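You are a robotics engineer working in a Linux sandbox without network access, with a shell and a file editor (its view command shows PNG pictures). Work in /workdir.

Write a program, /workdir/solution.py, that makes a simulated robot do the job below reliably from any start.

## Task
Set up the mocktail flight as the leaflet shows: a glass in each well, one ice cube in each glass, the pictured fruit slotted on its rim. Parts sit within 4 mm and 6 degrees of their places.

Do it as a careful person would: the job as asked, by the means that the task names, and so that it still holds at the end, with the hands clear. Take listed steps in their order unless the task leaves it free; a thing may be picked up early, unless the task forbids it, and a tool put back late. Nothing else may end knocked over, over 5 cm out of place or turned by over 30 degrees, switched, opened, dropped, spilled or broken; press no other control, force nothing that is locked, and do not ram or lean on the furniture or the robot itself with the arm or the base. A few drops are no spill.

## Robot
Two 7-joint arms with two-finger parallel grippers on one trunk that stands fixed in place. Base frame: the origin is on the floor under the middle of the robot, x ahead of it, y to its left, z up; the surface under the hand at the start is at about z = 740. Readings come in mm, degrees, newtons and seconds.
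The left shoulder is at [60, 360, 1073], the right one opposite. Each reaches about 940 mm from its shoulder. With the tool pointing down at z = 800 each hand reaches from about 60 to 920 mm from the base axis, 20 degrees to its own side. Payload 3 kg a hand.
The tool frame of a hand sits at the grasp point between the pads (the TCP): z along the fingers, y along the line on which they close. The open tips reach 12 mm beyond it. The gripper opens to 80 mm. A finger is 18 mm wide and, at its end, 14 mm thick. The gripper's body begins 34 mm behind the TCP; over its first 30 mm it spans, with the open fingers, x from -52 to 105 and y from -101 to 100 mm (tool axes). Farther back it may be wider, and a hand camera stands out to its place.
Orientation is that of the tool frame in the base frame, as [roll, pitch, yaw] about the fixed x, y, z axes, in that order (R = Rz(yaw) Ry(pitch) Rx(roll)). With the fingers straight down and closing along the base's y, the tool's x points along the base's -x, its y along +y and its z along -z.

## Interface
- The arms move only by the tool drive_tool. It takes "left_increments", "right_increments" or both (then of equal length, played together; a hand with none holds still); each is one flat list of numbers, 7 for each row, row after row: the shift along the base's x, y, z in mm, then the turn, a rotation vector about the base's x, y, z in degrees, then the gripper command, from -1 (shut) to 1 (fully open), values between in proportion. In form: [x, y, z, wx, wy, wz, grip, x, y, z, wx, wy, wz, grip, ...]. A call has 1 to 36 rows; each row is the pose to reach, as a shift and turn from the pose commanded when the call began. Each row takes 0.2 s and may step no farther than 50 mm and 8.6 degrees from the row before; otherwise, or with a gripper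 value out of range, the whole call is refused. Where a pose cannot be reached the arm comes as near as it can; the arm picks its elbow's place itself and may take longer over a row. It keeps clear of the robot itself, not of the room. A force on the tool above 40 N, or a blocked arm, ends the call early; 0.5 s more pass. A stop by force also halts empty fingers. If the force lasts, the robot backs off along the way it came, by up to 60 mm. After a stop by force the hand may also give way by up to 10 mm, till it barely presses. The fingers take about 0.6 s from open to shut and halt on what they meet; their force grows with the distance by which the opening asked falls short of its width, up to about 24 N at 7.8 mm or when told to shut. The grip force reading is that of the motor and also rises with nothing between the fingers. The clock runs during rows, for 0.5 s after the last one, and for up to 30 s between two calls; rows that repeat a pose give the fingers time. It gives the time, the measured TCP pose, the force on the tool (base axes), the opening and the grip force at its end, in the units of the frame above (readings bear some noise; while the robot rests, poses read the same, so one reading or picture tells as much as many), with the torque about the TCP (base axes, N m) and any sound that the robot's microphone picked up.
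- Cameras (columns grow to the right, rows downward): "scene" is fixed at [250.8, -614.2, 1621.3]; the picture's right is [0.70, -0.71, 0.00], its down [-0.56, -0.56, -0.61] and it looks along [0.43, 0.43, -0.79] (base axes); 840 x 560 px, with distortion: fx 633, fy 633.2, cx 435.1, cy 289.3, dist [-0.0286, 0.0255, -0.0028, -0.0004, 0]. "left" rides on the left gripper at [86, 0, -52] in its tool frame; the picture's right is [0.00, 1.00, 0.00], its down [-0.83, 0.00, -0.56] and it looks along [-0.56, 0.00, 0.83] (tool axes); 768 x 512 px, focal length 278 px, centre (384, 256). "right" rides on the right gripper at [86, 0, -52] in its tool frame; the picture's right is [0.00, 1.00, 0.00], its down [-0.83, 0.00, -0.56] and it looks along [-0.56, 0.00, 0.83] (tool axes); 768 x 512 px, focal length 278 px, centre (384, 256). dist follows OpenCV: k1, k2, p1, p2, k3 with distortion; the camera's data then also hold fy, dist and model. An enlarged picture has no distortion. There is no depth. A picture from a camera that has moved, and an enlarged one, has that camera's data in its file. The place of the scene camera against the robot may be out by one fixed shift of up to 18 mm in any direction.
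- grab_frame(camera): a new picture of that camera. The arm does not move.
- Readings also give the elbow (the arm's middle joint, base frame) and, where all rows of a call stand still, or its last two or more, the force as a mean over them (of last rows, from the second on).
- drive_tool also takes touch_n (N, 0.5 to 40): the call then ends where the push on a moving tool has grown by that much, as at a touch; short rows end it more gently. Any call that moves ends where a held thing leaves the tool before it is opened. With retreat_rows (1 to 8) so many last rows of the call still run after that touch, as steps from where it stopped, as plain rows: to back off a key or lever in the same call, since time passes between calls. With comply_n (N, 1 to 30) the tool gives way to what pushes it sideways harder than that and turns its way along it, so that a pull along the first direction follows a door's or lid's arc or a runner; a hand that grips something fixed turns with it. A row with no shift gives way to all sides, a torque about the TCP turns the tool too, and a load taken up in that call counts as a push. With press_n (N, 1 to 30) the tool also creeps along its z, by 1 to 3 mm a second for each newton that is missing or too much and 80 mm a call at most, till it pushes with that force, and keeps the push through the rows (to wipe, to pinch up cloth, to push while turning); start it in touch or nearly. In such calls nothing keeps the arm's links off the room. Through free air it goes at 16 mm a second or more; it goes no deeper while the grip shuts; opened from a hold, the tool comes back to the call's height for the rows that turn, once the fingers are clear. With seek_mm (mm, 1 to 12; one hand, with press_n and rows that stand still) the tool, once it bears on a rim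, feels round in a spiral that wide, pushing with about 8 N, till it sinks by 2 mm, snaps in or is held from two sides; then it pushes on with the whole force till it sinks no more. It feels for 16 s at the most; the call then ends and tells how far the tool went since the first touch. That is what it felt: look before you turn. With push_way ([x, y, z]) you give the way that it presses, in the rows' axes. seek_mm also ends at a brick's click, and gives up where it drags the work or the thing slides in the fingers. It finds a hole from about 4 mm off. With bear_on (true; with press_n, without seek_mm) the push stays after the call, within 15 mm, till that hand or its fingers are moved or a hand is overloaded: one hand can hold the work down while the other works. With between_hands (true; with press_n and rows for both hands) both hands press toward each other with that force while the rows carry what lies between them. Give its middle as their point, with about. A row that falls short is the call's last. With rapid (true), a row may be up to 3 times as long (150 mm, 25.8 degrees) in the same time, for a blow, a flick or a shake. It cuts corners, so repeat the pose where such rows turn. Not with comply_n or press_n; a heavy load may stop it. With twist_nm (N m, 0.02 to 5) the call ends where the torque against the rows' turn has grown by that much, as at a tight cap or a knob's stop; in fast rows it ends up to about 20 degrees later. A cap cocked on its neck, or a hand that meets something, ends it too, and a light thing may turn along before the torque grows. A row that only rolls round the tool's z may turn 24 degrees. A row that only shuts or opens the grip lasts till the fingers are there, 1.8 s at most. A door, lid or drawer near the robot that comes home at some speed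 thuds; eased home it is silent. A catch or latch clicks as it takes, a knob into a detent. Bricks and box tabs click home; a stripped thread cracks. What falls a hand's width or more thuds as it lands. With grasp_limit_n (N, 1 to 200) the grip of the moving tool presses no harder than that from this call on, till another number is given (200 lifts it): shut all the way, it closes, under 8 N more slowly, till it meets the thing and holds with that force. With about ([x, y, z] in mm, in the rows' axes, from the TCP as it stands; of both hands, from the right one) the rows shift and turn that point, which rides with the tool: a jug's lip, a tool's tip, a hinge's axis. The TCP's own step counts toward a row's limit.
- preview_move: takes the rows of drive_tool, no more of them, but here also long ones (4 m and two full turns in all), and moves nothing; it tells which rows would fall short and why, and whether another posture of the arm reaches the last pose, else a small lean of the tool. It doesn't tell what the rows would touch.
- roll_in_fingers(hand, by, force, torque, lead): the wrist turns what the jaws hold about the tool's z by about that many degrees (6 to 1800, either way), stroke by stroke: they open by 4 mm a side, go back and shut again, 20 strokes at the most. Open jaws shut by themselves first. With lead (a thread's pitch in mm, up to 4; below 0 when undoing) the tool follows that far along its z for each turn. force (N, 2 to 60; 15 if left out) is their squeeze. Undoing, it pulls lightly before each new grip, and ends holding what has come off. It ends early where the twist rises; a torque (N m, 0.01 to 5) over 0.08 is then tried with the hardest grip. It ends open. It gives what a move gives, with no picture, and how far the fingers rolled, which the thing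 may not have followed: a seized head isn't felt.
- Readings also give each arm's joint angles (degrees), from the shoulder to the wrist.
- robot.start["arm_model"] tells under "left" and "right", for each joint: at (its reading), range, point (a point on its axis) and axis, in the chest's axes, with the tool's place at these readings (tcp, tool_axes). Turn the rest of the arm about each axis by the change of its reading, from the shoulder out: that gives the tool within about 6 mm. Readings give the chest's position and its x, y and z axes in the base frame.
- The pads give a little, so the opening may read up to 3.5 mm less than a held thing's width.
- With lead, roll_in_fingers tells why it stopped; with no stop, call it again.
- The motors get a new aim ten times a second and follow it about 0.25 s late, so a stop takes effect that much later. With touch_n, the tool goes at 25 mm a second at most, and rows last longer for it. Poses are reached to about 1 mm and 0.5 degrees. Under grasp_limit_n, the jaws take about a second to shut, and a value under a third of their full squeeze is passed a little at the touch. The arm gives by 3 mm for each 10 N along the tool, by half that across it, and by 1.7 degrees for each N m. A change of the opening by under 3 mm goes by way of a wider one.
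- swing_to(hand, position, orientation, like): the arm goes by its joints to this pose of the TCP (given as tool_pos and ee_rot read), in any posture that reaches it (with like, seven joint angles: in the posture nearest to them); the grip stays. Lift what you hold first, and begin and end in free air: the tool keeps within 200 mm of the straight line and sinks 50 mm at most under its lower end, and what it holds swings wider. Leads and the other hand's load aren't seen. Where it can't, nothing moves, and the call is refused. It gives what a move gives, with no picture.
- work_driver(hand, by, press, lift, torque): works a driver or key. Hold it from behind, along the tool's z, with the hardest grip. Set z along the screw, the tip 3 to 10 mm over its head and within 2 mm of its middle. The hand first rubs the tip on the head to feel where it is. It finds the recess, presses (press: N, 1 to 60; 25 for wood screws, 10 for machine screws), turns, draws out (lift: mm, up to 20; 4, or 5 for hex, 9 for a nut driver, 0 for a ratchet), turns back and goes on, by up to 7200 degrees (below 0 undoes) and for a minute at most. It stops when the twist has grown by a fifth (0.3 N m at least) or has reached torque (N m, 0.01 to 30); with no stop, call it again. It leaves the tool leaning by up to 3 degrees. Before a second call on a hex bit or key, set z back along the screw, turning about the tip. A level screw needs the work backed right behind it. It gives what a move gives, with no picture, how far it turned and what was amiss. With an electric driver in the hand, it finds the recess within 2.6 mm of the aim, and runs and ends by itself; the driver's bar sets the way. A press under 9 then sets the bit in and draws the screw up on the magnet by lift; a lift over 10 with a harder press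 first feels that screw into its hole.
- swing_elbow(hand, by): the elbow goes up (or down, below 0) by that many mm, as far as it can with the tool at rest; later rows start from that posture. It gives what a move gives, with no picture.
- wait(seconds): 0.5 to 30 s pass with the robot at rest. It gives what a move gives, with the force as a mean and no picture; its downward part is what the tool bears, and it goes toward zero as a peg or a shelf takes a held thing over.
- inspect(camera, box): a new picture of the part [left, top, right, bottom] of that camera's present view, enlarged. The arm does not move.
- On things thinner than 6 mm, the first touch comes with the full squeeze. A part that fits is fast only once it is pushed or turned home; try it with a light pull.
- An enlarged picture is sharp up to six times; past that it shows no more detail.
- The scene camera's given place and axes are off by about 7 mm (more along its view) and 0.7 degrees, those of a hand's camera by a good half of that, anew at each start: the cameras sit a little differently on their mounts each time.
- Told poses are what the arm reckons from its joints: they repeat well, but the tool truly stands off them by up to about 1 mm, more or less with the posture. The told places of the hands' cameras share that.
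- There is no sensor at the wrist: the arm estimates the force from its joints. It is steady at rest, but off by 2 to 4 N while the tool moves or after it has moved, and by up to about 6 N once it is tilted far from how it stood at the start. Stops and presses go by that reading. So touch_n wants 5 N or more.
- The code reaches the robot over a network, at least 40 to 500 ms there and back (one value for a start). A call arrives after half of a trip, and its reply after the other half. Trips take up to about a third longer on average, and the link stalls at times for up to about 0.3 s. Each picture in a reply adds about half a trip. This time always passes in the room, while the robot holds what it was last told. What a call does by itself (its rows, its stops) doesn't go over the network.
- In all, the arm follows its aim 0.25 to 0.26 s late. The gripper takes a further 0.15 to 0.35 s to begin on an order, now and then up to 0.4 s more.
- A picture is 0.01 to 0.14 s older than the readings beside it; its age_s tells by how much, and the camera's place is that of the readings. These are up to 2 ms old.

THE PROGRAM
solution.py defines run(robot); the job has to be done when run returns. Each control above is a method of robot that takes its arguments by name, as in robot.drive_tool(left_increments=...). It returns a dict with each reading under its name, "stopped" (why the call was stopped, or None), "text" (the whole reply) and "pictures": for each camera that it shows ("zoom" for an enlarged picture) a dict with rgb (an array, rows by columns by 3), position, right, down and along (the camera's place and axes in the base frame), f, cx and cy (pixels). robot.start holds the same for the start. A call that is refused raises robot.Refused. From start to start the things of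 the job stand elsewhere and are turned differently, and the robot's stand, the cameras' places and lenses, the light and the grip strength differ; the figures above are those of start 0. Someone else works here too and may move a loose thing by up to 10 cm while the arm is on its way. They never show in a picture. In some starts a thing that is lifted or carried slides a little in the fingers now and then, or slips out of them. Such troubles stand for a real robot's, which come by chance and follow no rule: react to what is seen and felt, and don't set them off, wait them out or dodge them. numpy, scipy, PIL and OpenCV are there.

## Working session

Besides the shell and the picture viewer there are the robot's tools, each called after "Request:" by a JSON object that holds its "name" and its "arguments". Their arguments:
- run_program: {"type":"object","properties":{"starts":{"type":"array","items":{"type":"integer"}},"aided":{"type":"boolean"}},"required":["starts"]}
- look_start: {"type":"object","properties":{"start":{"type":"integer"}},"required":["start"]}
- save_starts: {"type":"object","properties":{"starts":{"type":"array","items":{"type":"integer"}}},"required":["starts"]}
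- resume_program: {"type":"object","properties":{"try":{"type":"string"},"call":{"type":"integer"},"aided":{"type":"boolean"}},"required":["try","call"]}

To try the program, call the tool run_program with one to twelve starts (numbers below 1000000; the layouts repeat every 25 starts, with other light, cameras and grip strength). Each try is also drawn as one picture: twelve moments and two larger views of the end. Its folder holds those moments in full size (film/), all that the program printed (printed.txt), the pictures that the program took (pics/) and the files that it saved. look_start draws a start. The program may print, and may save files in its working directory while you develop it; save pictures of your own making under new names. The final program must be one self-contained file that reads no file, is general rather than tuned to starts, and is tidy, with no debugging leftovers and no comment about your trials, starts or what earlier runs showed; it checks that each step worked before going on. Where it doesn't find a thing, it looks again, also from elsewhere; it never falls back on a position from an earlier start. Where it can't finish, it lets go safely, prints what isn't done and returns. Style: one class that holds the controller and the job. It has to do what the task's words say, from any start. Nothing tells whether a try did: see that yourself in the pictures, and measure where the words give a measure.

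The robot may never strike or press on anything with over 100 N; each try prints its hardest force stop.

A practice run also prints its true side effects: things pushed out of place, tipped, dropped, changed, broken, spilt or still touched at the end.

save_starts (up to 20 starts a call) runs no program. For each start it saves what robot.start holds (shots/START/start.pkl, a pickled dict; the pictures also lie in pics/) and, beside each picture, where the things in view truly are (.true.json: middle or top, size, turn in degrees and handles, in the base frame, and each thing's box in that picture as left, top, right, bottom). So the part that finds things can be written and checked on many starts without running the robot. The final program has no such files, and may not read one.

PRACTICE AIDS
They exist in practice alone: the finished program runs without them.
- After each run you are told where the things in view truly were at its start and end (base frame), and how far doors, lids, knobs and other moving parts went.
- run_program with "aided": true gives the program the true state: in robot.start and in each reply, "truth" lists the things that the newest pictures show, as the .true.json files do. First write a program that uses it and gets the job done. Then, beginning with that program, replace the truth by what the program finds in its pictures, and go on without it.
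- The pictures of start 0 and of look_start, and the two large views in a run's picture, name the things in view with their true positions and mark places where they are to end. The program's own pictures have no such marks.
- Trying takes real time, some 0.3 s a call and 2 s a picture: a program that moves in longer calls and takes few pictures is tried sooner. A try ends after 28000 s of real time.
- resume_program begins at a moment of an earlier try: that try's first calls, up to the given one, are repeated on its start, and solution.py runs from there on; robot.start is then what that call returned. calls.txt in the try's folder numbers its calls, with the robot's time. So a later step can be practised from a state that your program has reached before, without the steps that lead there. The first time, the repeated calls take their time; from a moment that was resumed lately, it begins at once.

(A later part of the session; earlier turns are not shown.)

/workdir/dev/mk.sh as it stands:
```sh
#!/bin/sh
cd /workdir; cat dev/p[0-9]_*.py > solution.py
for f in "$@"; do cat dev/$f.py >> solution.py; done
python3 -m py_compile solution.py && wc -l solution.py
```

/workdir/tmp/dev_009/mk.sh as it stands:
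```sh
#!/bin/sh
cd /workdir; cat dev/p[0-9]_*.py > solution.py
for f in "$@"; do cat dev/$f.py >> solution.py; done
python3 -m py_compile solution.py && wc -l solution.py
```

```bash
cd /workdir && cat dev/p4_job.py
```

```text
    # ---------------------------------------------------------------- taking stock

    def look_round(self):
        """Views of the whole table from both hands, each time from somewhat other places."""
        aside = yawed(137 * self.rounds)[:, 0] * [18, 35, 0] * (self.rounds > 0)
        self.rounds += 1
        views = []
        for hand in SIDE:
            self.make_way_for(hand)
            self.opening[hand] = 6.0
            for station in STATIONS:
                pos, rot = self.station(hand, *station)
                self.travel(hand, pos + aside, rot)
                views.append(self.balanced(self.look(hand)))
        return views

    def get_ready(self):
        """Takes up the working posture, corrects the cameras and notes what is on the table."""
        pads = []
        for hand in SIDE:
            self.swing_home(hand)
        for hand in SIDE:
            self.opening[hand] = 80.0
            self.travel(hand, *self.station(hand, *STATIONS[0]))
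            pads.append(self.look(hand, at=self.tool(hand).pos))
            self.calibrate_on_pads(pads[-1])
        views = self.look_for_board()
        self.calibrate_on_board(views, [self.remade(view) for view in pads])
        self.survey([self.balanced(self.remade(view)) for view in views])

    def look_for_board(self):
        for _ in range(3):
            views = self.look_round()
            board = self.find_board(views)
            if board:
                self.board = board
                return views
        raise RuntimeError("the board is not to be seen")

    def wanted(self, kind):
        return (1 if kind in FRUITS else 6) - sum(other == kind for other, _ in self.placed)

    def note_parts(self, views):
        """Notes what is on the table, and tells whether all parts are accounted for."""
        self.find_furnishings(views)
        glasses = [self.well(index) for kind, index in self.placed if kind == "glass"]
        found = [part for part in self.find_glasses(views) + self.find_cubes(views) + self.find_fruits(views)
                 if all(apart(part.pos, glass) > 30 for glass in glasses)]
        self.loose = [part for kind in KINDS for part in [part for part in found if part.kind == kind][:self.wanted(kind)]]
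        return len(self.loose) == sum(map(self.wanted, KINDS))

    def survey(self, views):
        if not self.note_parts(views):
            self.note_parts(views + self.look_round())

    def check_board(self, view):
        fits = [self.fit(view, self.board, within, spread=(9, 9, 3, 0.01, 0.01, 2)) for within in (0, 7)]
        board = fits[1] if fits[1].quality > fits[0].quality + 0.03 else fits[0]
        if board.quality < 0.45:
            raise RuntimeError("the board is not where it was")
        self.board = board

    def locate(self, view, part):
        """The part as a close view shows it, or None if it isn't there. A cube may lie on any face."""
        yaws = {"glass": (0,), "cube": range(-90, 90, 10)}.get(part.kind, range(-16, 17, 4))
        guesses = [part]
        if part.kind == "cube":
            guesses = [Record(kind="cube", pos=part.pos, rot=yawed(yaw_of(part.rot)) @ turn([0, tip, 0])) for tip in (0, 90)]
        fits = [self.fit(view, guess, within=7, yaws=yaws, spread=(20, 20, 3, 0.01, 0.01, 20)) for guess in guesses]
        found = max(fits, key=lambda fit: fit.quality - 0.02 * (lean_of(fit.rot) > 45))
        found.well = part.well
        return found if found.quality > 0.72 else None

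    def check_waiting_glasses(self, hand):
        """Makes sure that the waiting glasses in view stand where they did, as loads pass between them."""
        view = self.look(hand)
        for glass in self.standing_glasses():
            if self.shown(view, circle(glass.pos, 30)).all() and self.fit(view, glass, within=7).quality < 0.58:
                raise RuntimeError("a glass is not where it was")

    def standing_glasses(self):
        return [part for part in self.loose if part.kind == "glass" and not is_fallen(part)]

    def spot(self, hand, part):
        found = self.locate(self.look(hand, at=part.pos), part)
        if not found:
            raise RuntimeError(f"the {part.kind} is not where it was")
        return found

    # ---------------------------------------------------------------- handling parts

    def approach(self, part, grip):
        """Goes over the part and looks at it once more."""
        hand = grip.hand
        self.make_way_for(hand)
        self.opening[hand] = min(self.width_of(part.kind) + 26, 80.0)
        self.travel(hand, at_height(part.pos, self.cruise(hand)), tool_rot(grip.heading, grip.tilt))
        found = self.spot(hand, part)
        if part.kind == "cube":
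            self.move(hand, found.pos + 48 * UP, step=15)
            found = self.spot(hand, found)
        if len(self.standing_glasses()) > 1:
            self.check_waiting_glasses(hand)
        return found

    def look_over_way(self, part, grip, place):
        """Looks from above at the way from a part to its place, while there are glasses that may have been moved into it."""
        if len(self.standing_glasses()) > 1 and apart(part.pos, place.pos) > 150:
            hand, (x, y, _) = grip.hand, (part.pos + place.pos) / 2
            self.make_way_for(hand)
            self.travel(hand, *self.station(hand, min(x - 60, 690), np.clip(y * SIDE[hand], 0, 400), 0, 18))
            self.check_waiting_glasses(hand)

    def grasp(self, part, grip):
        hand, kind, found = grip.hand, part.kind, self.approach(part, grip)
        heading = grip.heading + (kind != "glass") * wrap(yaw_of(found.rot) - yaw_of(part.rot), 90)
        rot = tool_rot(heading, grip.tilt)
        self.set_opening(hand, grip.opening)
        self.move(hand, at_height(found.pos, self.block_of(found)[6] + 20), rot, step=8)
        self.move(hand, found.pos + grip.rise * UP, rot, step=5, touch_n=9)
        self.set_opening(hand, 0.0, rows=7, grasp_limit_n=GRIP_FORCE.get(kind, FRUIT_GRIP_FORCE))
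        if self.state["stopped"]:
            self.set_opening(hand, 0.0, rows=7)
        if not self.holds(hand, kind):
            raise RuntimeError(f"the fingers missed the {kind}")
        gripped = thing_at(kind, found.pos - (found.pos - self.tool(hand).pos) @ rot[:, 1] * rot[:, 1], heading)
        gripped.well = part.well
        self.held[hand], self.way_back[hand] = seen_from(self.tool(hand), gripped), (gripped, grip)

    def slide_cube(self, cube, grip, place):
        """Draws a cube along with the fingertips pressing lightly on its top."""
        hand, found = grip.hand, self.approach(cube, grip)
        level = self.ground(found.pos) + 2 * abs(found.rot[2]) @ CUBE_HALF - CUBE_HALF[2] + grip.rise
        self.set_opening(hand, grip.opening, rows=4)
        self.move(hand, at_height(found.pos, level + 5), step=5)
        unloaded = self.state[hand + "_contact_force"][2]
        for depth in (2, 3, 4):
            self.move(hand, at_height(found.pos, level - depth), step=2)
            if self.state[hand + "_contact_force"][2] > unloaded + 3.5:
                break
        self.move(hand, at_height(place.pos, self.aim[hand].pos[2]), step=3)
        self.move(hand, self.aim[hand].pos + 8 * UP, step=3)
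        self.opening[hand] = 60.0
        self.move(hand, place.pos + 60 * UP, step=8)
        vars(cube).update(vars(self.spot(hand, place)))

    def pick_up(self, part, grip):
        self.grasp(part, grip)
        self.loose = [other for other in self.loose if other is not part]
        self.move(grip.hand, self.aim[grip.hand].pos + 36 * UP, step=8)

    def load_shown(self, view):
        """The held part as the view shows it, or None."""
        part = placed_in(view.tool, self.held[view.hand])
        squash, twist = min(1.0, (view.width + 0.3) / self.width_of(part.kind)), 0.01 if part.kind == "glass" else 3
        for within, sunk in ((2, 0), (8, 0), (8, 6), (8, 12), (15, 0)):
            guess = Record(kind=part.kind, pos=part.pos - sunk * UP, rot=part.rot)
            found = self.fit(view, guess, within, spread=(3, 3, 3, 3, 3, twist), squash=squash)
            if lean_of(part.rot.T @ found.rot) < (4.5 if part.kind == "cube" else 2.5):
                found = self.fit(view, guess, within, spread=(3, 3, 3, 0.01, 0.01, twist), squash=squash)
            if found.quality > 0.75 and abs(to_local(view.tool, found.pos)[1]) < 1.2:
                return found
        return None

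    def look_at_load(self, hand):
        """Notes how the part lies in the fingers now, if need be against another background; returns the view without it."""
        start = self.aim[hand]
        self.check_hold(hand)
        for higher in (0, 35, 65):
            if higher:
                self.move(hand, start.pos + higher * UP, step=12)
            view = self.look(hand, at=self.tool(hand).pos - 25 * UP, zoom=1.7)
            found = self.load_shown(view)
            if found:
                self.held[hand] = seen_from(view.tool, found)
                if higher:
                    self.move(hand, start.pos, step=12)
                return self.without(view, to_world(found, self.corners(found.kind)))
        raise RuntimeError("it lies badly in the fingers")

    def tool_for(self, hand, place, grip, above=0.0):
        """The tool's position and orientation that bring the held part so far above a place."""
        held = self.held[hand]
        heading = grip.heading + (place.kind != "glass") * wrap(yaw_of(place.rot) - grip.heading, 90)
        rot = yawed(heading) @ held.rot.T
        return place.pos + above * UP - rot @ held.pos, rot

    def place_shown(self, view, kind, index):
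        """The place of a part at a well, going by the board and the glass as the view shows them."""
        self.check_board(view)
        place, glass = self.place_for(kind, index), self.place_for("glass", index)
        if kind != "glass":
            found = self.locate(view, glass)
            if not found:
                self.placed.discard(("glass", index))
                self.astray.add("glass")
                raise RuntimeError("the glass is not to be seen in its well")
            place.pos += found.pos - glass.pos
        return place

    def lower(self, place, grip):
        """Lowers the held part till it is seated or the fingers are just over the rim; tells whether it got there."""
        hand, kind = grip.hand, place.kind
        pos, rot = self.tool_for(hand, place, grip, -2 if kind == "glass" else 0.5)
        if place.well is not None and kind != "glass":
            rim = place.pos[2] + (GLASS_DEPTH - CUBE_HALF[2]) * (kind == "cube")
            pos[2] = max(pos[2], rim + self.fingertip_drop(rot, grip.opening) + 1)
        foot = to_world(self.held[hand], -GLASS_HEIGHT * (kind == "glass") * UP)
        self.home_in(hand, pos, rot, foot, (18, 16, 14.5, 13) if kind == "glass" else (11, 8, 5.5, 4))
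        self.try_move(hand, at_height(self.aim[hand].pos, pos[2]), step=3, touch_n=6)
        return self.tool(hand).pos[2] < pos[2] + 6

    def let_go(self, hand):
        kind = self.held[hand].kind
        self.held[hand] = None
        self.set_opening(hand, self.width_of(kind) + 9, rows=4)
        self.move(hand, at_height(self.aim[hand].pos, max(self.cruise(hand), self.aim[hand].pos[2] + 30)), step=10)

    def over(self, place, grip):
        """The pose from which the held part and its place are both in view."""
        heights = {"glass": 22, "cube": 20 if place.well is None else 76}
        return self.tool_for(grip.hand, place, grip, heights.get(place.kind, 40))

    def put_down(self, place, grip):
        """Seats the held part, beginning over its place."""
        for _ in range(3):
            view = self.look_at_load(grip.hand)
            if place.well is not None:
                place = self.place_shown(view, place.kind, place.well)
            if self.lower(place, grip):
                if place.well is not None:
                    self.placed.add((place.kind, place.well))
                self.let_go(grip.hand)
                return
            self.move(grip.hand, *self.over(place, grip), step=8)
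        raise RuntimeError("it does not go down into its place")

    def inspect_place(self, kind, index):
        """Looks straight down at a well; gives the part seen there, or None, and its place."""
        place = self.place_for(kind, index)
        poses = [(hand, at_height(place.pos - rot @ self.mount[hand].pos, self.cruise(hand) + 6), rot)
                 for hand in SIDE for rot in (tool_rot(yaw_of(place.rot), 34),)]
        hand, pos, rot = min(poses, key=lambda pose: self.strain(*pose) + apart(self.aim[pose[0]].pos, pose[1]) / 100)
        self.make_way_for(hand)
        self.opening[hand] = 80.0
        self.travel(hand, pos, rot)
        view = self.look(hand, at=place.pos)
        self.check_board(view)
        found = self.locate(view, self.place_for(kind, index))
        if not found or (kind == "cube" and not self.is_icy(view, found)):
            self.placed.discard((kind, index))
            return None, self.place_shown(view, kind, index)
        self.placed.add((kind, index))
        self.loose = [part for part in self.loose if apart(part.pos, found.pos) > 20]
        if kind in FRUITS:
            view = self.without(view, to_world(found, self.corners(kind)))
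        return found, self.place_shown(view, kind, index)

    def way_to(self, part, place):
        """The level shift that takes a part to its place. The rim holds a fruit's slot, so that it can only be off along the rim."""
        way = at_height(place.pos - part.pos, 0)
        return way @ place.rot[:, 0] * place.rot[:, 0] if part.kind in FRUITS and np.linalg.norm(way) < 6 else way

    def misfit(self, part, place):
        """How far a part sits from its place, going by its glass or by its well, and by how much it has to be turned."""
        shift = max(np.linalg.norm(self.way_to(part, aim)) for aim in (place, self.place_for(part.kind, place.well)))
        return np.array([shift, (part.kind != "glass") * wrap(yaw_of(place.rot) - yaw_of(part.rot), 90)])

    def grip_in_place(self, part):
        """The best grip on a part at its well. The farther the hand leans, the better its camera sees into the glass."""
        grips = self.all_grips(part, self.obstacles(but=part), "pick")
        if not grips:
            raise RuntimeError("no hand has room to set it right")
        return min(grips, key=lambda grip: grip.cost - grip.tilt / 8 + apart(self.aim[grip.hand].pos, part.pos) / 200)

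    def turn_glass(self, glass, angle):
        """Turns a glass in its well, and with it the cube."""
        grip, angle = self.grip_to_turn(glass, angle)
        self.grasp(glass, grip)
        glass, turned = self.way_back[grip.hand][0], Record(**{**vars(grip), "heading": grip.heading + angle})
        for hold, above in ((grip, 2.5), (turned, 2.5), (turned, 0)):
            self.move(grip.hand, *self.tool_for(grip.hand, glass, hold, above), step=2)
        self.let_go(grip.hand)

    def reseat_glass(self, glass, rock=False):
        grip, place = self.grip_in_place(glass), self.place_for("glass", glass.well)
        self.pick_up(glass, grip)
        if rock:
            self.rock_glass(grip)
        self.move(grip.hand, *self.over(place, grip), step=8)
        self.put_down(place, grip)

    def rock_glass(self, grip):
        """Tips the held glass for a moment, again and again, till the cube in it has slid to the middle."""
        hand, rot = grip.hand, self.aim[grip.hand].rot
        angle, steepest = ROCKING_ANGLES
        pos = min((self.aim[hand].pos + [-back, 0, 10] for back in (0, 25, 50)),
                  key=lambda pos: max(self.strain(hand, pos, rot @ turn([0, tip, 0])) for tip in (-11, 11)))
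        self.move(hand, pos, step=8)
        self.look_at_load(hand)
        middle = placed_in(self.held[hand], thing_at("cube", (CUBE_HALF[2] - GLASS_DEPTH) * UP))
        before = None
        for _ in range(12):
            place = placed_in(self.tool(hand), middle)
            way = at_height(place.pos - self.spot(hand, thing_at("cube", place.pos)).pos, 0)
            if np.linalg.norm(way) < 1.4:
                return
            if before is not None:
                slid = np.linalg.norm(way - before)
                angle = min(steepest, angle + (0.6 if slid < 0.9 else -0.6 if slid > 2.6 else 0))
            axis, before = angle * np.cross(UP, unit(way)), way
            if not self.drive({hand: [Record(pos=pos, rot=turn(axis * share / 3) @ rot) for share in (1, 2, 3, 3, 2, 1, 0)]}):
                raise RuntimeError("the glass cannot be rocked")

    def straighten_fruit(self, fruit, place):
        """Takes a fruit that sits askew on its rim by its shoulders and sets it right."""
        grip = self.grip_in_place(fruit)
        grip.rise = max(grip.rise, self.fingertip_drop(tool_rot(0, grip.tilt)) + 1.5)
        self.grasp(fruit, grip)
        aim, angle = self.aim[grip.hand], self.misfit(fruit, place)[1]
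        self.move(grip.hand, aim.pos + self.way_to(fruit, place) + 0.5 * UP, yawed(angle) @ aim.rot, step=1)
        self.let_go(grip.hand)

    # ---------------------------------------------------------------- the job

    def recover(self):
        """After a mishap: puts back what is held, lifts the hands clear and takes stock anew."""
        for hand in SIDE:
            if self.held[hand]:
                self.put_back(hand)
            elif self.aim[hand].pos[2] < TABLE + 140:
                self.set_opening(hand, max(self.opening[hand], self.state[hand + "_grip_width"] + 8), rows=4)
            self.try_move(hand, at_height(self.aim[hand].pos, max(self.aim[hand].pos[2], TABLE + 200)), step=12)
        for hand in SIDE:
            if self.state[hand + "_joint angles"][1] < 0:
                self.swing_home(hand)

    def put_back(self, hand):
        """Returns the held part to where it came from or, failing that, sets it down where it is."""
        place, grip = self.way_back[hand]
        pos, rot = self.tool_for(hand, place, grip, 40)
        try:
            if apart(pos, self.aim[hand].pos) > 8:
                self.travel(hand, pos, rot)
            self.lower(place, grip)
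        except RuntimeError:
            if not self.held[hand]:
                raise
            self.try_move(hand, at_height(self.aim[hand].pos, TABLE + 16), step=5, touch_n=6)
        self.let_go(hand)

    def attempt(self, name, step, *arguments):
        """Carries out a step of the job, and after a mishap tries it again from a new look at the table."""
        for _ in range(4):
            try:
                if self.troubled:
                    self.recover()
                    if self.table is not None:
                        self.survey(self.look_for_board())
                    self.troubled = False
                step(*arguments)
                return True
            except (RuntimeError, ValueError, self.robot.Refused) as trouble:
                print(f"{name}: {trouble}")
                self.troubled = True
        return False

    def carry(self, plan):
        part = plan.part
        for leg, place in plan.way:
            self.look_over_way(part, leg.pick, place)
            self.pick_up(part, leg.pick)
            self.convey(leg.put.hand, *self.over(place, leg.put))
            self.put_down(place, leg.put)
            if place.well is None:
                part = self.spot(leg.put.hand, place)
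                self.loose.append(part)

    def fetch(self, kind, index):
        """Brings a part to its well, unless one has come to be there by a mishap."""
        if kind in self.astray and self.inspect_place(kind, index)[0]:
            return
        if not self.placed and self.reach_cost(0) == np.inf:
            self.bring_board_in_reach()
        parts = [part for part in self.loose if part.kind == kind]
        if not parts:
            raise RuntimeError("none is to be seen")
        if kind == "cube" and (slide := self.plan_slide(parts)):
            self.slide_cube(slide.part, slide.grip, slide.place)
        self.carry(self.plan(parts, self.place_for(kind, index)))

    def serve(self, kind, index):
        """Sees to it that a part is at its well, looks how it sits there and sets it right."""
        if kind != "glass" and ("glass", index) not in self.placed:
            self.serve("glass", index)
        if (kind, index) not in self.placed:
            self.fetch(kind, index)
        for tried in range(6):
            self.sound.discard((kind, index))
            part, place = self.inspect_place(kind, index)
            if not part:
                self.astray.add(kind)
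                raise RuntimeError("it did not stay in its place")
            misfit = self.misfit(part, place)
            off_place, askew = abs(misfit) > (AIMED_FIT.get(kind, FRUIT_AIMED_FIT) if tried < 3 else ASKED_FIT)
            if not (off_place or askew):
                self.sound.add((kind, index))
                return
            if kind in FRUITS:
                self.straighten_fruit(part, place)
            elif kind == "glass":
                self.reseat_glass(part)
            elif off_place:
                self.reseat_glass(self.place_for("glass", index), rock=True)
            else:
                self.turn_glass(self.place_for("glass", index), misfit[1])
        raise RuntimeError("it will not sit straight")

    def pull_board(self, web, grip, pull):
        """Draws the board toward the robot, pinching the web between two wells."""
        hand, rot = grip.hand, tool_rot(grip.heading, grip.tilt)
        self.make_way_for(hand)
        self.opening[hand] = grip.opening
        self.travel(hand, web.pos + 45 * UP, rot)
        web = seen_from(self.board, web)
        self.check_board(self.look(hand))
        self.move(hand, to_world(self.board, web.pos) + grip.rise * UP, step=5, touch_n=7)
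        if abs(self.set_opening(hand, 0.0, rows=6, grasp_limit_n=FULL_FORCE) - self.width_of("web")) > 6:
            raise RuntimeError("the fingers missed the board")
        self.move(hand, self.aim[hand].pos - [pull + 3, 0, 0], step=3)
        self.set_opening(hand, grip.opening, rows=4)
        self.move(hand, at_height(self.aim[hand].pos, self.cruise(hand)), step=12)

    def bring_board_in_reach(self):
        for _ in range(3):
            pull = self.pull_needed()
            if not pull:
                return
            plan = self.plan_pull(pull)
            while in_the_way := [part for part in self.loose if self.is_near(part, plan.swept, 5)]:
                self.carry(self.plan_aside(in_the_way, plan.swept))
            self.pull_board(plan.web, plan.grip, pull)
            self.survey(self.look_for_board())

    def order_of(self, step):
        """Kind and well of the parts of a step, in such an order that little is carried over other things."""
        if step in ("glass", "cube"):
            source = np.mean([part.pos for part in self.loose if part.kind == step] or [self.board.pos], axis=0)
            return [(step, index) for index in sorted(range(6), key=lambda index: -apart(self.well(index), source))]
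        nearness = {part.kind: part.pos[0] for part in self.loose}
        return [(kind, list(FRUITS).index(kind)) for kind in sorted(step, key=lambda kind: nearness.get(kind, 0))]

    def withdraw(self):
        self.recover()
        for hand in SIDE:
            self.park(hand)

    def build(self):
        if self.attempt("looking round", self.get_ready):
            self.attempt("board", self.bring_board_in_reach)
            for step in LEAFLET_STEPS:
                for kind, index in self.order_of(step):
                    if kind == "glass" or ("glass", index) in self.placed:
                        self.attempt(f"{kind} for well {index + 1}", self.serve, kind, index)
            for index, kind in enumerate(FRUITS):
                if (kind, index) in self.sound:
                    self.attempt(f"last look at well {index + 1}", self.serve, kind, index)
        self.troubled = False
        if not self.attempt("clearing the hands", self.withdraw):
            print("Not done: the hands are not clear.")
        undone = [f"{kind} for well {index + 1}" for index, fruit in enumerate(FRUITS)
                  for kind in ("glass", "cube", fruit) if (kind, index) not in self.sound & self.placed]
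        print("Not done: " + ", ".join(undone) + "." if undone else "The flight is set up.")


def run(robot):
    FlightBuilder(robot).build()
```

```bash
cd /workdir && cat dev/dbg.py dev/lg.py dev/ed.py dev/sm.py; echo -----; cat dev/x2.py; ls runs | tail -20; ls tmp | head -50
```

```text
import pickle, traceback, sys


class Spy:
    def __init__(s, robot):
        s.r, s.start, s.Refused, s.truth, s.n, s.events = robot, robot.start, robot.Refused, None, 0, []

    def __getattr__(s, name):
        def call(**kw):
            out = getattr(s.r, name)(**kw); s.n += 1
            if out.get("pictures"): s.truth = out.get("truth")
            if "time_s" in out and name in ("drive_tool", "swing_to"):
                extra = [l for l in out["text"].split("\n") if l and not l.startswith(("left", "right", "chest", "time", "stopped"))]
                h = "left" if "left_increments" in kw or kw.get("hand") == "left" else "right"
                s.events.append((s.n, h, {k: v for k, v in kw.items() if "incre" not in k}, {k: v for k, v in out.items() if k not in ("truth", "pictures")}))
                if extra or (out["stopped"] and "as much as was asked" not in out["stopped"]):
                    s.say(f"  !{s.n} {h} {out[h + '_tool_pos']} w{out[h + '_grip_width']} {out['stopped']} {extra}")
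            return out
        return call

    def say(s, text):
        open("dbg.txt", "a").write(text + "\n")


class Debug(FlightBuilder):
    CAP = 7

    def __init__(s, robot):
        s.log, s.troubles = [], 0
        super().__init__(robot)

    def look(s, hand, at=None, zoom=2.0):
        v = super().look(hand, at, zoom); v.truth = s.robot.truth; v.n = s.robot.n
        p = dict(v.picture); p["rgb"] = cv2.imencode(".jpg", p["rgb"][..., ::-1], [cv2.IMWRITE_JPEG_QUALITY, 98, cv2.IMWRITE_JPEG_SAMPLING_FACTOR, cv2.IMWRITE_JPEG_SAMPLING_FACTOR_444])[1]
        state = pickle.dumps({k: x for k, x in vars(s).items() if k not in ("robot", "log", "body", "state")})
        s.log.append(dict(n=v.n, by=sys._getframe(1).f_code.co_name, hand=hand, tool=v.tool, width=v.width, picture=p, truth=v.truth, at=at, state=state))
        return v

    def fit(s, view, thing, *a, **k):
        r = super().fit(view, thing, *a, **k); fr = sys._getframe(1); by = fr.f_code.co_name
        if by == "locate": by = fr.f_back.f_code.co_name
        if by in ("spot", "load_shown", "check_board", "place_shown", "inspect_place"):
            text = f"  {getattr(view, 'n', 0)} {by} {r.kind} q{r.quality:.2f} s{r.seen:.2f} {r.pos.round(1)} y{yaw_of(r.rot):.1f} l{lean_of(r.rot):.1f} moved{(r.pos - thing.pos).round(1)}"
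            T = [t for t in getattr(view, "truth", None) or [] if r.kind in t["name"]]
            if T:
                c = to_world(r, {"glass": [0, 0, -37.5], "cube": [0, 0, 0], "board": [-37.5, 0, -10], "watermelon": [0, 0, -6], "pineapple": [0, 0, -6]}.get(r.kind, [0, 0, -3]))
                t = min(T, key=lambda t: apart(t["centre"], c))
                if apart(t["centre"], c) < 40 or r.kind not in ("glass", "cube"):
                    text += f" ERR{(c - t['centre']).round(1)} y{wrap(yaw_of(r.rot) - t['yaw'], 90) * (r.kind != 'glass'):.0f} tilt{t['tilt']}"
            s.robot.say(text)
        return r

    def grasp(s, part, grip, *a, **k):
        s.robot.say(f"{s.robot.n} t{s.state['time_s']:.0f} {sys._getframe(1).f_code.co_name.upper()} {part.kind} {part.pos.round()} {grip.hand} h{wrap(grip.heading,360):.0f} t{grip.tilt} rise{grip.rise:.0f} c{grip.cost:.1f}")
        try:
            return super().grasp(part, grip, *a, **k)
        finally:
            s.robot.say(f"  w{s.state[grip.hand + '_grip_width']} q{np.round(s.state[grip.hand + '_joint angles'])}")

    def slide_cube(s, cube, grip, place):
        s.robot.say(f"{s.robot.n} SLIDE {cube.pos.round()} to {place.pos.round()} {grip.hand} h{grip.heading} t{grip.tilt} c{grip.cost:.1f}")
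        return super().slide_cube(cube, grip, place)

    def let_go(s, hand, *a, **k):
        s.robot.say(f"  {s.robot.n} let go at {s.tool(hand).pos} F{s.state[hand + '_contact_force']} stop {bool(s.state['stopped'])} w{s.state[hand + '_grip_width']} q{np.round(s.state[hand + '_joint angles'])}")
        return super().let_go(hand, *a, **k)

    def inspect_place(s, kind, index, *a, **k):
        part, place = super().inspect_place(kind, index, *a, **k)
        if part: s.robot.say(f"  {s.robot.n} SITS {kind} {index} d{(part.pos - place.pos).round(1)} a{s.misfit(part, place)[1]:.1f} q{part.quality - (lean_of(part.rot) > 45):.2f}")
        return part, place

    def note_parts(s, *a, **k):
        r = super().note_parts(*a, **k)
        kinds = [p.kind for p in s.loose]
        s.robot.say(f"{s.robot.n} SURVEY board{s.board.pos[:2].round()} y{yaw_of(s.board.rot):.0f} q{s.board.quality:.2f} glass{kinds.count('glass')} cube{kinds.count('cube')} fruit{sum(k in FRUITS for k in kinds)} placed{len(s.placed)} rack{bool(s.rack):d} tray{bool(s.tray):d} leaf{bool(s.leaflet):d}")
        return r

    def recover(s):
        s.troubles += 1
        if s.troubled:
            for hand in SIDE:
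                if s.aim[hand].pos[2] < TABLE + 225: s.look(hand)
        if s.troubles > s.CAP: raise KeyError("too many troubles")
        return super().recover()


def run(robot):
    np.set_printoptions(suppress=True, linewidth=200)
    spy = Spy(robot); f = Debug(spy)
    import builtins
    globals()["print"] = lambda *a: (builtins.print(*a), spy.say("** " + " ".join(map(str, a))))
    try:
        f.build()
    except Exception:
        print(traceback.format_exc()[-600:])
    pickle.dump((f.log, spy.events), open("log.pkl", "wb"))
exec(open('dev/ld.py').read())
def looks(run,by=None):
    for d in sorted(glob.glob(f'runs/{run}')):
        if not os.path.exists(d+'/log.pkl'): continue
        L,E=pickle.load(open(d+'/log.pkl','rb'))
        for l in L:
            if by and l['by'] not in by and l['n'] not in by: continue
            f=F.__new__(F); vars(f).update(pickle.loads(l['state'])); p=dict(l['picture']); p['rgb']=cv2.imdecode(p['rgb'],1)[...,::-1].copy()
            v=f.make_view(l['hand'],p,l.get('tool') or toolof(f,l['hand'],p),l['width']); v.truth=l['truth']; v.n=l['n']; v.at=l['at']; v.by=l['by']; v.run=d
            yield f,v
def events(run): return pickle.load(open(f'runs/{run}/log.pkl','rb'))[1]
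def draw(f,v,things=(),text=''):
    im=v.picture['rgb'].copy()
    for t,c in zip(things,((255,0,0),(0,255,0),(255,0,255),(0,255,255))*5):
        for u in f.project(v,to_world(t,f.edges_of(t,v)[:,:3])): cv2.circle(im,tuple(np.round(u).astype(int)),1,c,-1)
    cv2.putText(im,f'{v.run[5:]} {v.n} {text}',(5,20),0,.6,(255,255,0),2); return im
def tile(ims,cols,out='tmp/a.png',s=1):
    ims=[cv2.resize(i,None,fx=s,fy=s,interpolation=cv2.INTER_AREA) for i in ims]; ims+=[ims[0]*0]*(-len(ims)%cols)
    save(np.vstack([np.hstack(ims[i:i+cols]) for i in range(0,len(ims),cols)]),out)
def err(v,r):
    T=[t for t in v.truth or [] if r.kind in t['name']]
    if not T: return np.full(4,np.nan)
    c=to_world(r,{"glass":[0,0,-38],"cube":[0,0,0],"board":[-37.5,0,-10],"watermelon":[0,0,-6],"pineapple":[0,0,-6]}.get(r.kind,[0,0,-3]))
    t=min(T,key=lambda t:apart(t['centre'],c))
    return np.r_[c-t['centre'],t['tilt']] if apart(t['centre'],c)<30 else np.full(4,np.nan)
def rounds(sel=lambda r:True,file='tmp/rounds.pkl'):
    for r in pickle.load(open(file,'rb')):
        if not sel(r): continue
        f=F.__new__(F); f.astray=set(); vars(f).update(pickle.loads(r['state'])); f.body=f.body_points(); V=[]
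        for l in r['looks']:
            p=dict(l['picture']); p['rgb']=cv2.imdecode(p['rgb'],1)[...,::-1].copy()
            v=f.make_view(l['hand'],p,l.get('tool') or toolof(f,l['hand'],p),l['width']); v.run='runs/'+r['run']; v.n=r['n']; V.append(v)
        yield r,f,V
def crop(f,v,p,h=40):
    u=np.clip(f.project(v,np.array(p,float)).astype(int),0,[767,511]); return np.pad(v.picture['rgb'],((h,h),(h,h),(0,0)))[u[1]:u[1]+2*h,u[0]:u[0]+2*h].copy()
H,M,S,P,J='dev/p0_head.py','dev/p1_move.py','dev/p2_see.py','dev/p3_plan.py','dev/p4_job.py'
def sub(path, a, b):
    s=open(path).read(); assert s.count(a)==1,(path,a,s.count(a)); open(path,'w').write(s.replace(a,b))
def method(path, name, text):
    import re
    s=open(path).read()
    m=re.search(r'(    @staticmethod\n)?    def %s\(.*?\n\n(?=    def |    @|    # ---|\n|\Z)'%name, s, re.S); assert m,name
    open(path,'w').write(s[:m.start()]+(text.strip('\n')+'\n\n' if text.strip() else '')+s[m.end():])
import sys,re,glob,numpy as np
for d in sorted(glob.glob(f'runs/{sys.argv[1]}_*')):
    try: L=open(d+'/dbg.txt').read().split('\n')
    except OSError: continue
    S={}
    for l in L:
        m=re.match(r'\s+(\d+) SITS (\w+) (\d) d\[(.*)\] a(\S+) q(\S+)',l)
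        if m: v=np.array(m[4].split(),float); S.setdefault((m[2],m[3]),[]).append((np.hypot(*v[:2]),float(m[5]),float(m[6]),v[2]))
    G=[v[-1][0] for k,v in S.items() if k[0]=='glass']
    print(d[5:],'glass',len(G),'max%.1f'%max(G,default=0),'|',' '.join(k[0][:2]*(k[0]!='cube')+'>'.join('%.1f/%.0f'%x[:2]+'T'*(x[2]<=0) for x in v) for k,v in S.items() if k[0]!='glass'))
    for l in L:
        if l.startswith('  !') or (l.startswith('**') and 'Traceback' not in l): print('     ',l[:130])
-----


class Debug(Debug):
    def convey(s, hand, pos, rot):
        path = s.low_path(hand, Record(pos=pos, rot=rot))[:32]
        k = s.rng.integers(0, len(path)); aim = s.aim[hand]
        rows = (path + path[-1:] * 3)[:k + 3]
        s.state = s.robot.drive_tool(**{hand + "_increments": [float(v) for i, p in enumerate(rows) for v in (*(p.pos - aim.pos), *turn_vector(p.rot @ aim.rot.T), -1 if i < k else 1)]})
        s.robot.say(f"DROP {s.held[hand].kind} {k}/{len(path)} at {rows[k].pos.round()}")
        s.aim[hand] = s.tool(hand); s.held[hand] = None; s.opening[hand] = 80.0
        s.move(hand, at_height(s.aim[hand].pos, 900))

    def check_waiting_glasses(s, hand): pass
    def look_over_way(s, *a): pass

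    def closeups(s, names):
        T = {}
        for v in s.look_round():
            for t in v.truth:
                if any(n in t["name"] for n in names): T[tuple(np.round(np.array(t["centre"]) / 8))] = t
        for t in T.values():
            c = np.array(t["centre"], float)
            s.robot.say(f"LIES {t['name']} {c} yaw {t['yaw']} tilt {t['tilt']} board {to_local(s.board, c)[:2].round()} rack {to_local(s.rack, c)[:2].round()}")
            if c[2] < 735: continue
            opts = [(h, at_height(c, 875), tool_rot(a, 24)) for h in SIDE for a in (-30, 0, 30)]
            h, p, r = min(opts, key=lambda o: s.strain(*o) + s.rng.random())
            try:
                s.make_way_for(h); s.opening[h] = 75.0; s.travel(h, p, r); s.look(h, at=c)
            except RuntimeError as e: print(e)

    def build(s):
        s.get_ready(); s.rng = np.random.default_rng(int(s.board.pos[0] * 100))
        s.bring_board_in_reach()
        for step in (*LEAFLET_STEPS[2:], "glass"):
            if step == "glass": s.closeups(list(FRUITS))
            for kind, index in s.order_of(step):
                try:
                    plan = s.plan([p for p in s.loose if p.kind == kind], s.place_for(kind, index))
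                    leg, place = plan.way[0]
                    s.pick_up(plan.part, leg.pick); s.convey(leg.put.hand, *s.over(place, leg.put))
                except RuntimeError as e:
                    print(e); s.loose = [p for p in s.loose if p is not plan.part]
        s.closeups(["glass"])
027_start114
027_start80
027_start83
027_start86
027_start88
028_start15
028_start16
028_start17
028_start18
028_start19
028_start20
028_start21
028_start22
028_start23
028_start24
029_start16
029_start18
029_start19
029_start20
029_start5
a.png
b.png
ba.pkl
dev_009
e.py
err.txt
ev0.pkl
ev1.pkl
evs.txt
m.py
o1
o2
prof
q.py
r.py
rounds.pkl
scene10.pkl
scene12.pkl
scene13.pkl
scene2.pkl
scene26.pkl
scene3.pkl
scene4.pkl
scene5.pkl
scene6.pkl
scene7.pkl
scene8.pkl
scene9.pkl
strays.pkl
tp1.txt
tp2.txt
tp3.txt
tp4.txt
tp5.txt
tp8.txt
v.py
```

```bash
cd /workdir && sh dev/mk.sh dbg
```

```text
1726 solution.py
```

Request:
{"name": "run_program", "arguments": {"starts": [144,146,141,130,133,137], "aided": true}}

```text
start 144: the program ran to its end; ended at 1108 s after 579 calls; force stops 0; side effects: none; picture: runs/030_start144/film.png
truly, at the start (base frame, mm): flight board middle [890.0, 106.0, 750.0], turned -93.0 degrees; tasting glass middle [766.0, 256.0, 777.0], turned 95.0 degrees; small ice cube middle [901.0, -339.0, 750.0], turned 93.0 degrees; lime wheel middle [770.0, -21.0, 785.0], turned -97.0 degrees; tasting glass middle [722.0, 385.0, 777.0], turned -26.0 degrees; small ice cube middle [875.0, -405.0, 750.0], turned -118.0 degrees; watermelon wedge middle [699.0, -11.0, 782.0], turned -97.0 degrees; tasting glass middle [640.0, 471.0, 777.0], turned -175.0 degrees; small ice cube middle [611.0, -170.0, 750.0], turned 165.0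 degrees; lemon wheel middle [748.0, -189.0, 785.0], turned -97.0 degrees; tasting glass middle [677.0, 119.0, 777.0], turned -44.0 degrees; small ice cube middle [742.0, -432.0, 750.0], turned -45.0 degrees; kiwi slice middle [687.0, -96.0, 785.0], turned -97.0 degrees; tasting glass middle [676.0, 258.0, 777.0], turned 132.0 degrees; small ice cube middle [591.0, -246.0, 750.0], turned 57.0 degrees; orange wheel middle [676.0, -180.0, 785.0], turned -97.0 degrees
truly, at the end (base frame, mm): flight board middle [856.0, 106.0, 750.0], turned -91.0 degrees; tasting glass middle [874.0, 113.0, 789.0], turned 89.0 degrees; lime wheel middle [877.0, 265.0, 824.0], turned -91.0 degrees; tasting glass middle [873.0, 25.0, 789.0], turned -44.0 degrees; watermelon wedge middle [875.0, 178.0, 821.0], turned -91.0 degrees; tasting glass middle [875.0, 201.0, 789.0], turned 158.0 degrees; lemon wheel middle [875.0, 89.0, 824.0], turned -89.0 degrees; tasting glass middle [870.0, -151.0, 789.0], turned -67.0 degrees; small ice cube middle [870.0, -151.0, 773.0], turned 0.0 degrees; kiwi slice middle [874.0, 1.0, 824.0], turned -91.0 degrees; tasting glass middle [872.0, -65.0, 789.0], turned 84.0 degrees; small ice cube middle [877.0, 288.0, 773.0], turned 89.0 degrees; orange wheel middle [874.0, -89.0, 824.0], turned -90.0 degrees; tasting glass middle [877.0, 289.0, 789.0], turned -125.0 degrees; small ice cube middle [872.0, -64.0, 773.0], turned 0.0 degrees; pineapple wedge middle [871.0, -175.0, 821.0], turned -91.0 degrees
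glass for well 2: the glass is not where it was
The flight is set up.

start 146: the program ran to its end; ended at 1749 s after 740 calls; force stops 0; side effects: none; picture: runs/030_start146/film.png
truly, at the start (base frame, mm): flight board middle [866.0, 85.0, 750.0], turned 91.0 degrees; tasting glass middle [656.0, 123.0, 777.0], turned 144.0 degrees; small ice cube middle [615.0, -355.0, 754.0], turned -102.0 degrees; lime wheel middle [663.0, -18.0, 785.0], turned -98.0 degrees; tasting glass middle [630.0, 374.0, 777.0], turned -167.0 degrees; small ice cube middle [720.0, -295.0, 754.0], turned 90.0 degrees; watermelon wedge middle [592.0, -8.0, 782.0], turned -98.0 degrees; tasting glass middle [612.0, 232.0, 777.0], turned -106.0 degrees; small ice cube middle [710.0, -526.0, 750.0], turned 19.0 degrees; lemon wheel middle [639.0, -186.0, 785.0], turned -98.0 degrees; tasting glass middle [734.0, 7.0, 777.0], turned 3.0 degrees; small ice cube middle [526.0, -272.0, 750.0], turned 129.0 degrees; kiwi slice middle [580.0, -92.0, 785.0], turned -98.0 degrees; tasting glass middle [734.0, 534.0, 777.0], turned -83.0 degrees; small ice cube middle [793.0, -420.0, 750.0], turned 39.0 degrees; orange wheel middle [568.0, -176.0, 785.0], turned -98.0 degrees
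truly, at the end (base frame, mm): flight board middle [866.0, 85.0, 750.0], turned 91.0 degrees; tasting glass middle [850.0, -97.0, 789.0], turned 127.0 degrees; lime wheel middle [849.0, -73.0, 824.0], turned -89.0 degrees; tasting glass middle [846.0, 79.0, 789.0], turned 169.0 degrees; watermelon wedge middle [848.0, 13.0, 821.0], turned -89.0 degrees; tasting glass middle [841.0, 343.0, 789.0], turned -94.0 degrees; small ice cube middle [845.0, 166.0, 773.0], turned 92.0 degrees; lemon wheel middle [846.0, 103.0, 824.0], turned -89.0 degrees; tasting glass middle [848.0, -11.0, 789.0], turned 36.0 degrees; kiwi slice middle [844.0, 191.0, 824.0], turned -89.0 degrees; tasting glass middle [844.0, 166.0, 789.0], turned -113.0 degrees; small ice cube middle [843.0, 256.0, 773.0], turned 91.0 degrees; orange wheel middle [845.0, 279.0, 824.0], turned -91.0 degrees; tasting glass middle [843.0, 255.0, 789.0], turned -149.0 degrees; small ice cube middle [840.0, 343.0, 773.0], turned 91.0 degrees; pineapple wedge middle [711.0, 127.0, 744.0], turned -45.0 degrees
glass for well 2: the glass is not where it was
pineapple for well 6: the pineapple slipped out of the fingers
pineapple for well 6: it did not stay in its place
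pineapple for well 6: none is to be seen
pineapple for well 6: none is to be seen
Not done: pineapple for well 6.

start 141: the program ran to its end; ended at 1105 s after 532 calls; force stops 0; side effects: none; picture: runs/030_start141/film.png
truly, at the start (base frame, mm): flight board middle [842.0, 47.0, 750.0], turned -82.0 degrees; tasting glass middle [571.0, 502.0, 777.0], turned 122.0 degrees; small ice cube middle [543.0, -270.0, 750.0], turned 162.0 degrees; lime wheel middle [671.0, -105.0, 785.0], turned -90.0 degrees; tasting glass middle [677.0, 109.0, 777.0], turned -133.0 degrees; small ice cube middle [781.0, -365.0, 750.0], turned 123.0 degrees; watermelon wedge middle [599.0, -105.0, 782.0], turned -90.0 degrees; tasting glass middle [590.0, 268.0, 777.0], turned -27.0 degrees; small ice cube middle [891.0, -393.0, 750.0], turned 177.0 degrees; lemon wheel middle [671.0, -275.0, 785.0], turned -90.0 degrees; tasting glass middle [577.0, 102.0, 777.0], turned -8.0 degrees; small ice cube middle [683.0, -445.0, 754.0], turned -70.0 degrees; kiwi slice middle [599.0, -190.0, 785.0], turned -90.0 degrees; tasting glass middle [804.0, 459.0, 777.0], turned 125.0 degrees; small ice cube middle [559.0, -539.0, 750.0], turned -105.0 degrees; orange wheel middle [599.0, -275.0, 785.0], turned -90.0 degrees
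truly, at the end (base frame, mm): flight board middle [842.0, 47.0, 750.0], turned -82.0 degrees; tasting glass middle [847.0, 144.0, 789.0], turned 69.0 degrees; tasting glass middle [896.0, -206.0, 789.0], turned -145.0 degrees; watermelon wedge middle [851.0, 120.0, 821.0], turned -82.0 degrees; tasting glass middle [884.0, -119.0, 789.0], turned -39.0 degrees; lemon wheel middle [864.0, 34.0, 824.0], turned -82.0 degrees; tasting glass middle [872.0, -32.0, 789.0], turned -10.0 degrees; small ice cube middle [896.0, -205.0, 773.0], turned 8.0 degrees; kiwi slice middle [876.0, -55.0, 824.0], turned -82.0 degrees; tasting glass middle [833.0, 231.0, 789.0], turned 107.0 degrees; small ice cube middle [884.0, -119.0, 773.0], turned -82.0 degrees; orange wheel middle [890.0, -142.0, 824.0], turned -82.0 degrees; tasting glass middle [859.0, 58.0, 789.0], turned 169.0 degrees; pineapple wedge middle [901.0, -229.0, 821.0], turned -81.0 degrees; ice plate middle [637.0, -404.0, 746.0], turned -2.0 degrees; garnish holder middle [635.0, -190.0, 764.0], turned -90.0 degrees
glass for well 4: the glass is not where it was
The flight is set up.

start 130: the program ran to its end; ended at 847 s after 497 calls; force stops 0; side effects: none; picture: runs/030_start130/film.png
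truly, at the start (base frame, mm): flight board middle [800.0, -12.0, 750.0], turned -90.0 degrees; tasting glass middle [756.0, 378.0, 777.0], turned -64.0 degrees; small ice cube middle [569.0, -508.0, 750.0], turned -53.0 degrees; lime wheel middle [692.0, -123.0, 785.0], turned -91.0 degrees; tasting glass middle [647.0, 391.0, 777.0], turned -66.0 degrees; small ice cube middle [599.0, -579.0, 750.0], turned -62.0 degrees; watermelon wedge middle [620.0, -122.0, 782.0], turned -91.0 degrees; tasting glass middle [641.0, 476.0, 777.0], turned -174.0 degrees; small ice cube middle [793.0, -429.0, 750.0], turned -137.0 degrees; lemon wheel middle [689.0, -293.0, 785.0], turned -91.0 degrees; tasting glass middle [591.0, 217.0, 777.0], turned -37.0 degrees; small ice cube middle [547.0, -352.0, 750.0], turned 132.0 degrees; kiwi slice middle [618.0, -207.0, 785.0], turned -91.0 degrees; tasting glass middle [663.0, -40.0, 777.0], turned 175.0 degrees; small ice cube middle [934.0, -394.0, 750.0], turned 156.0 degrees; orange wheel middle [617.0, -292.0, 785.0], turned -91.0 degrees
truly, at the end (base frame, mm): flight board middle [800.0, -12.0, 750.0], turned -90.0 degrees; tasting glass middle [818.0, 82.0, 789.0], turned -71.0 degrees; lime wheel middle [820.0, 147.0, 824.0], turned -90.0 degrees; tasting glass middle [818.0, -8.0, 789.0], turned -109.0 degrees; watermelon wedge middle [819.0, 58.0, 821.0], turned -90.0 degrees; tasting glass middle [819.0, 170.0, 789.0], turned 159.0 degrees; lemon wheel middle [820.0, -32.0, 824.0], turned -88.0 degrees; tasting glass middle [819.0, -94.0, 789.0], turned -58.0 degrees; small ice cube middle [819.0, -183.0, 773.0], turned 180.0 degrees; kiwi slice middle [820.0, -118.0, 824.0], turned -89.0 degrees; tasting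 glass middle [819.0, -270.0, 789.0], turned 157.0 degrees; small ice cube middle [820.0, -269.0, 773.0], turned 180.0 degrees; orange wheel middle [820.0, -206.0, 824.0], turned -90.0 degrees; tasting glass middle [819.0, -182.0, 789.0], turned 74.0 degrees; pineapple wedge middle [820.0, -294.0, 821.0], turned -90.0 degrees; ice plate middle [659.0, -413.0, 746.0], turned -3.0 degrees
The flight is set up.

start 133: the program ran to its end; ended at 1661 s after 795 calls; force stops 0; side effects: none; picture: runs/030_start133/film.png
truly, at the start (base frame, mm): flight board middle [841.0, -23.0, 750.0], turned 101.0 degrees; tasting glass middle [663.0, 32.0, 777.0], turned -113.0 degrees; small ice cube middle [540.0, -462.0, 750.0], turned 20.0 degrees; lime wheel middle [660.0, -188.0, 785.0], turned -94.0 degrees; tasting glass middle [560.0, 181.0, 777.0], turned 177.0 degrees; small ice cube middle [796.0, -414.0, 750.0], turned -143.0 degrees; watermelon wedge middle [589.0, -183.0, 782.0], turned -94.0 degrees; tasting glass middle [665.0, 273.0, 777.0], turned 10.0 degrees; small ice cube middle [679.0, -544.0, 754.0], turned 53.0 degrees; lemon wheel middle [649.0, -357.0, 785.0], turned -94.0 degrees; tasting glass middle [601.0, -67.0, 777.0], turned 96.0 degrees; small ice cube middle [778.0, -502.0, 750.0], turned -42.0 degrees; kiwi slice middle [583.0, -268.0, 785.0], turned -94.0 degrees; tasting glass middle [663.0, 136.0, 777.0], turned 155.0 degrees; small ice cube middle [523.0, -308.0, 750.0], turned 92.0 degrees; orange wheel middle [578.0, -353.0, 785.0], turned -94.0 degrees
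truly, at the end (base frame, mm): flight board middle [841.0, -23.0, 750.0], turned 101.0 degrees; tasting glass middle [859.0, -206.0, 789.0], turned -179.0 degrees; small ice cube middle [540.0, -462.0, 750.0], turned 20.0 degrees; lime wheel middle [854.0, -183.0, 824.0], turned -79.0 degrees; tasting glass middle [823.0, -32.0, 789.0], turned 161.0 degrees; watermelon wedge middle [835.0, -96.0, 821.0], turned -78.0 degrees; tasting glass middle [806.0, 54.0, 789.0], turned -6.0 degrees; small ice cube middle [859.0, -206.0, 774.0], turned 11.0 degrees; lemon wheel middle [818.0, -9.0, 824.0], turned -79.0 degrees; tasting glass middle [839.0, -120.0, 789.0], turned 84.0 degrees; small ice cube middle [806.0, 55.0, 773.0], turned 11.0 degrees; kiwi slice middle [802.0, 78.0, 824.0], turned -79.0 degrees; tasting glass middle [747.0, 3.0, 768.0], turned 161.0 degrees; small ice cube middle [787.0, 140.0, 773.0], turned 102.0 degrees; orange wheel middle [784.0, 163.0, 824.0], turned -79.0 degrees; tasting glass middle [788.0, 140.0, 789.0], turned -156.0 degrees
glass for well 3: the glass slipped out of the fingers
glass for well 6: none is to be seen
glass for well 6: none is to be seen
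glass for well 6: none is to be seen
glass for well 6: none is to be seen
cube for well 2: the cube slipped out of the fingers
Not done: glass for well 6, cube for well 6, pineapple for well 6.

start 137: the program ran to its end; ended at 1137 s after 520 calls; force stops 0; side effects: none; picture: runs/030_start137/film.png
truly, at the start (base frame, mm): flight board middle [846.0, 17.0, 750.0], turned -86.0 degrees; tasting glass middle [689.0, 202.0, 777.0], turned -121.0 degrees; small ice cube middle [546.0, -254.0, 750.0], turned 178.0 degrees; lime wheel middle [684.0, -189.0, 785.0], turned -87.0 degrees; tasting glass middle [561.0, 293.0, 777.0], turned -179.0 degrees; small ice cube middle [895.0, -421.0, 750.0], turned -20.0 degrees; watermelon wedge middle [612.0, -192.0, 782.0], turned -87.0 degrees; tasting glass middle [669.0, 37.0, 777.0], turned -4.0 degrees; small ice cube middle [841.0, -464.0, 750.0], turned 177.0 degrees; lemon wheel middle [692.0, -359.0, 785.0], turned -87.0 degrees; tasting glass middle [643.0, -84.0, 777.0], turned 49.0 degrees; small ice cube middle [635.0, -675.0, 750.0], turned -156.0 degrees; kiwi slice middle [616.0, -277.0, 785.0], turned -87.0 degrees; tasting glass middle [616.0, 114.0, 777.0], turned -92.0 degrees; small ice cube middle [786.0, -590.0, 750.0], turned 119.0 degrees; orange wheel middle [620.0, -362.0, 785.0], turned -87.0 degrees
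truly, at the end (base frame, mm): flight board middle [846.0, 17.0, 750.0], turned -86.0 degrees; tasting glass middle [870.0, -63.0, 789.0], turned -127.0 degrees; lime wheel middle [855.0, 178.0, 824.0], turned -85.0 degrees; tasting glass middle [858.0, 114.0, 789.0], turned 139.0 degrees; small ice cube middle [877.0, -151.0, 773.0], turned 4.0 degrees; watermelon wedge middle [861.0, 90.0, 821.0], turned -86.0 degrees; tasting glass middle [877.0, -151.0, 789.0], turned -22.0 degrees; lemon wheel middle [866.0, 1.0, 824.0], turned -85.0 degrees; tasting glass middle [864.0, 26.0, 789.0], turned 73.0 degrees; kiwi slice middle [872.0, -87.0, 824.0], turned -85.0 degrees; tasting glass middle [883.0, -238.0, 789.0], turned -122.0 degrees; small ice cube middle [884.0, -237.0, 773.0], turned -178.0 degrees; orange wheel middle [880.0, -175.0, 824.0], turned -84.0 degrees; tasting glass middle [853.0, 201.0, 789.0], turned 48.0 degrees; pineapple wedge middle [885.0, -262.0, 821.0], turned -86.0 degrees; ice plate middle [650.0, -505.0, 746.0], turned 0.0 degrees
cube for well 4: the fingers missed the cube
kiwi for well 4: the kiwi slipped out of the fingers
The flight is set up.
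```

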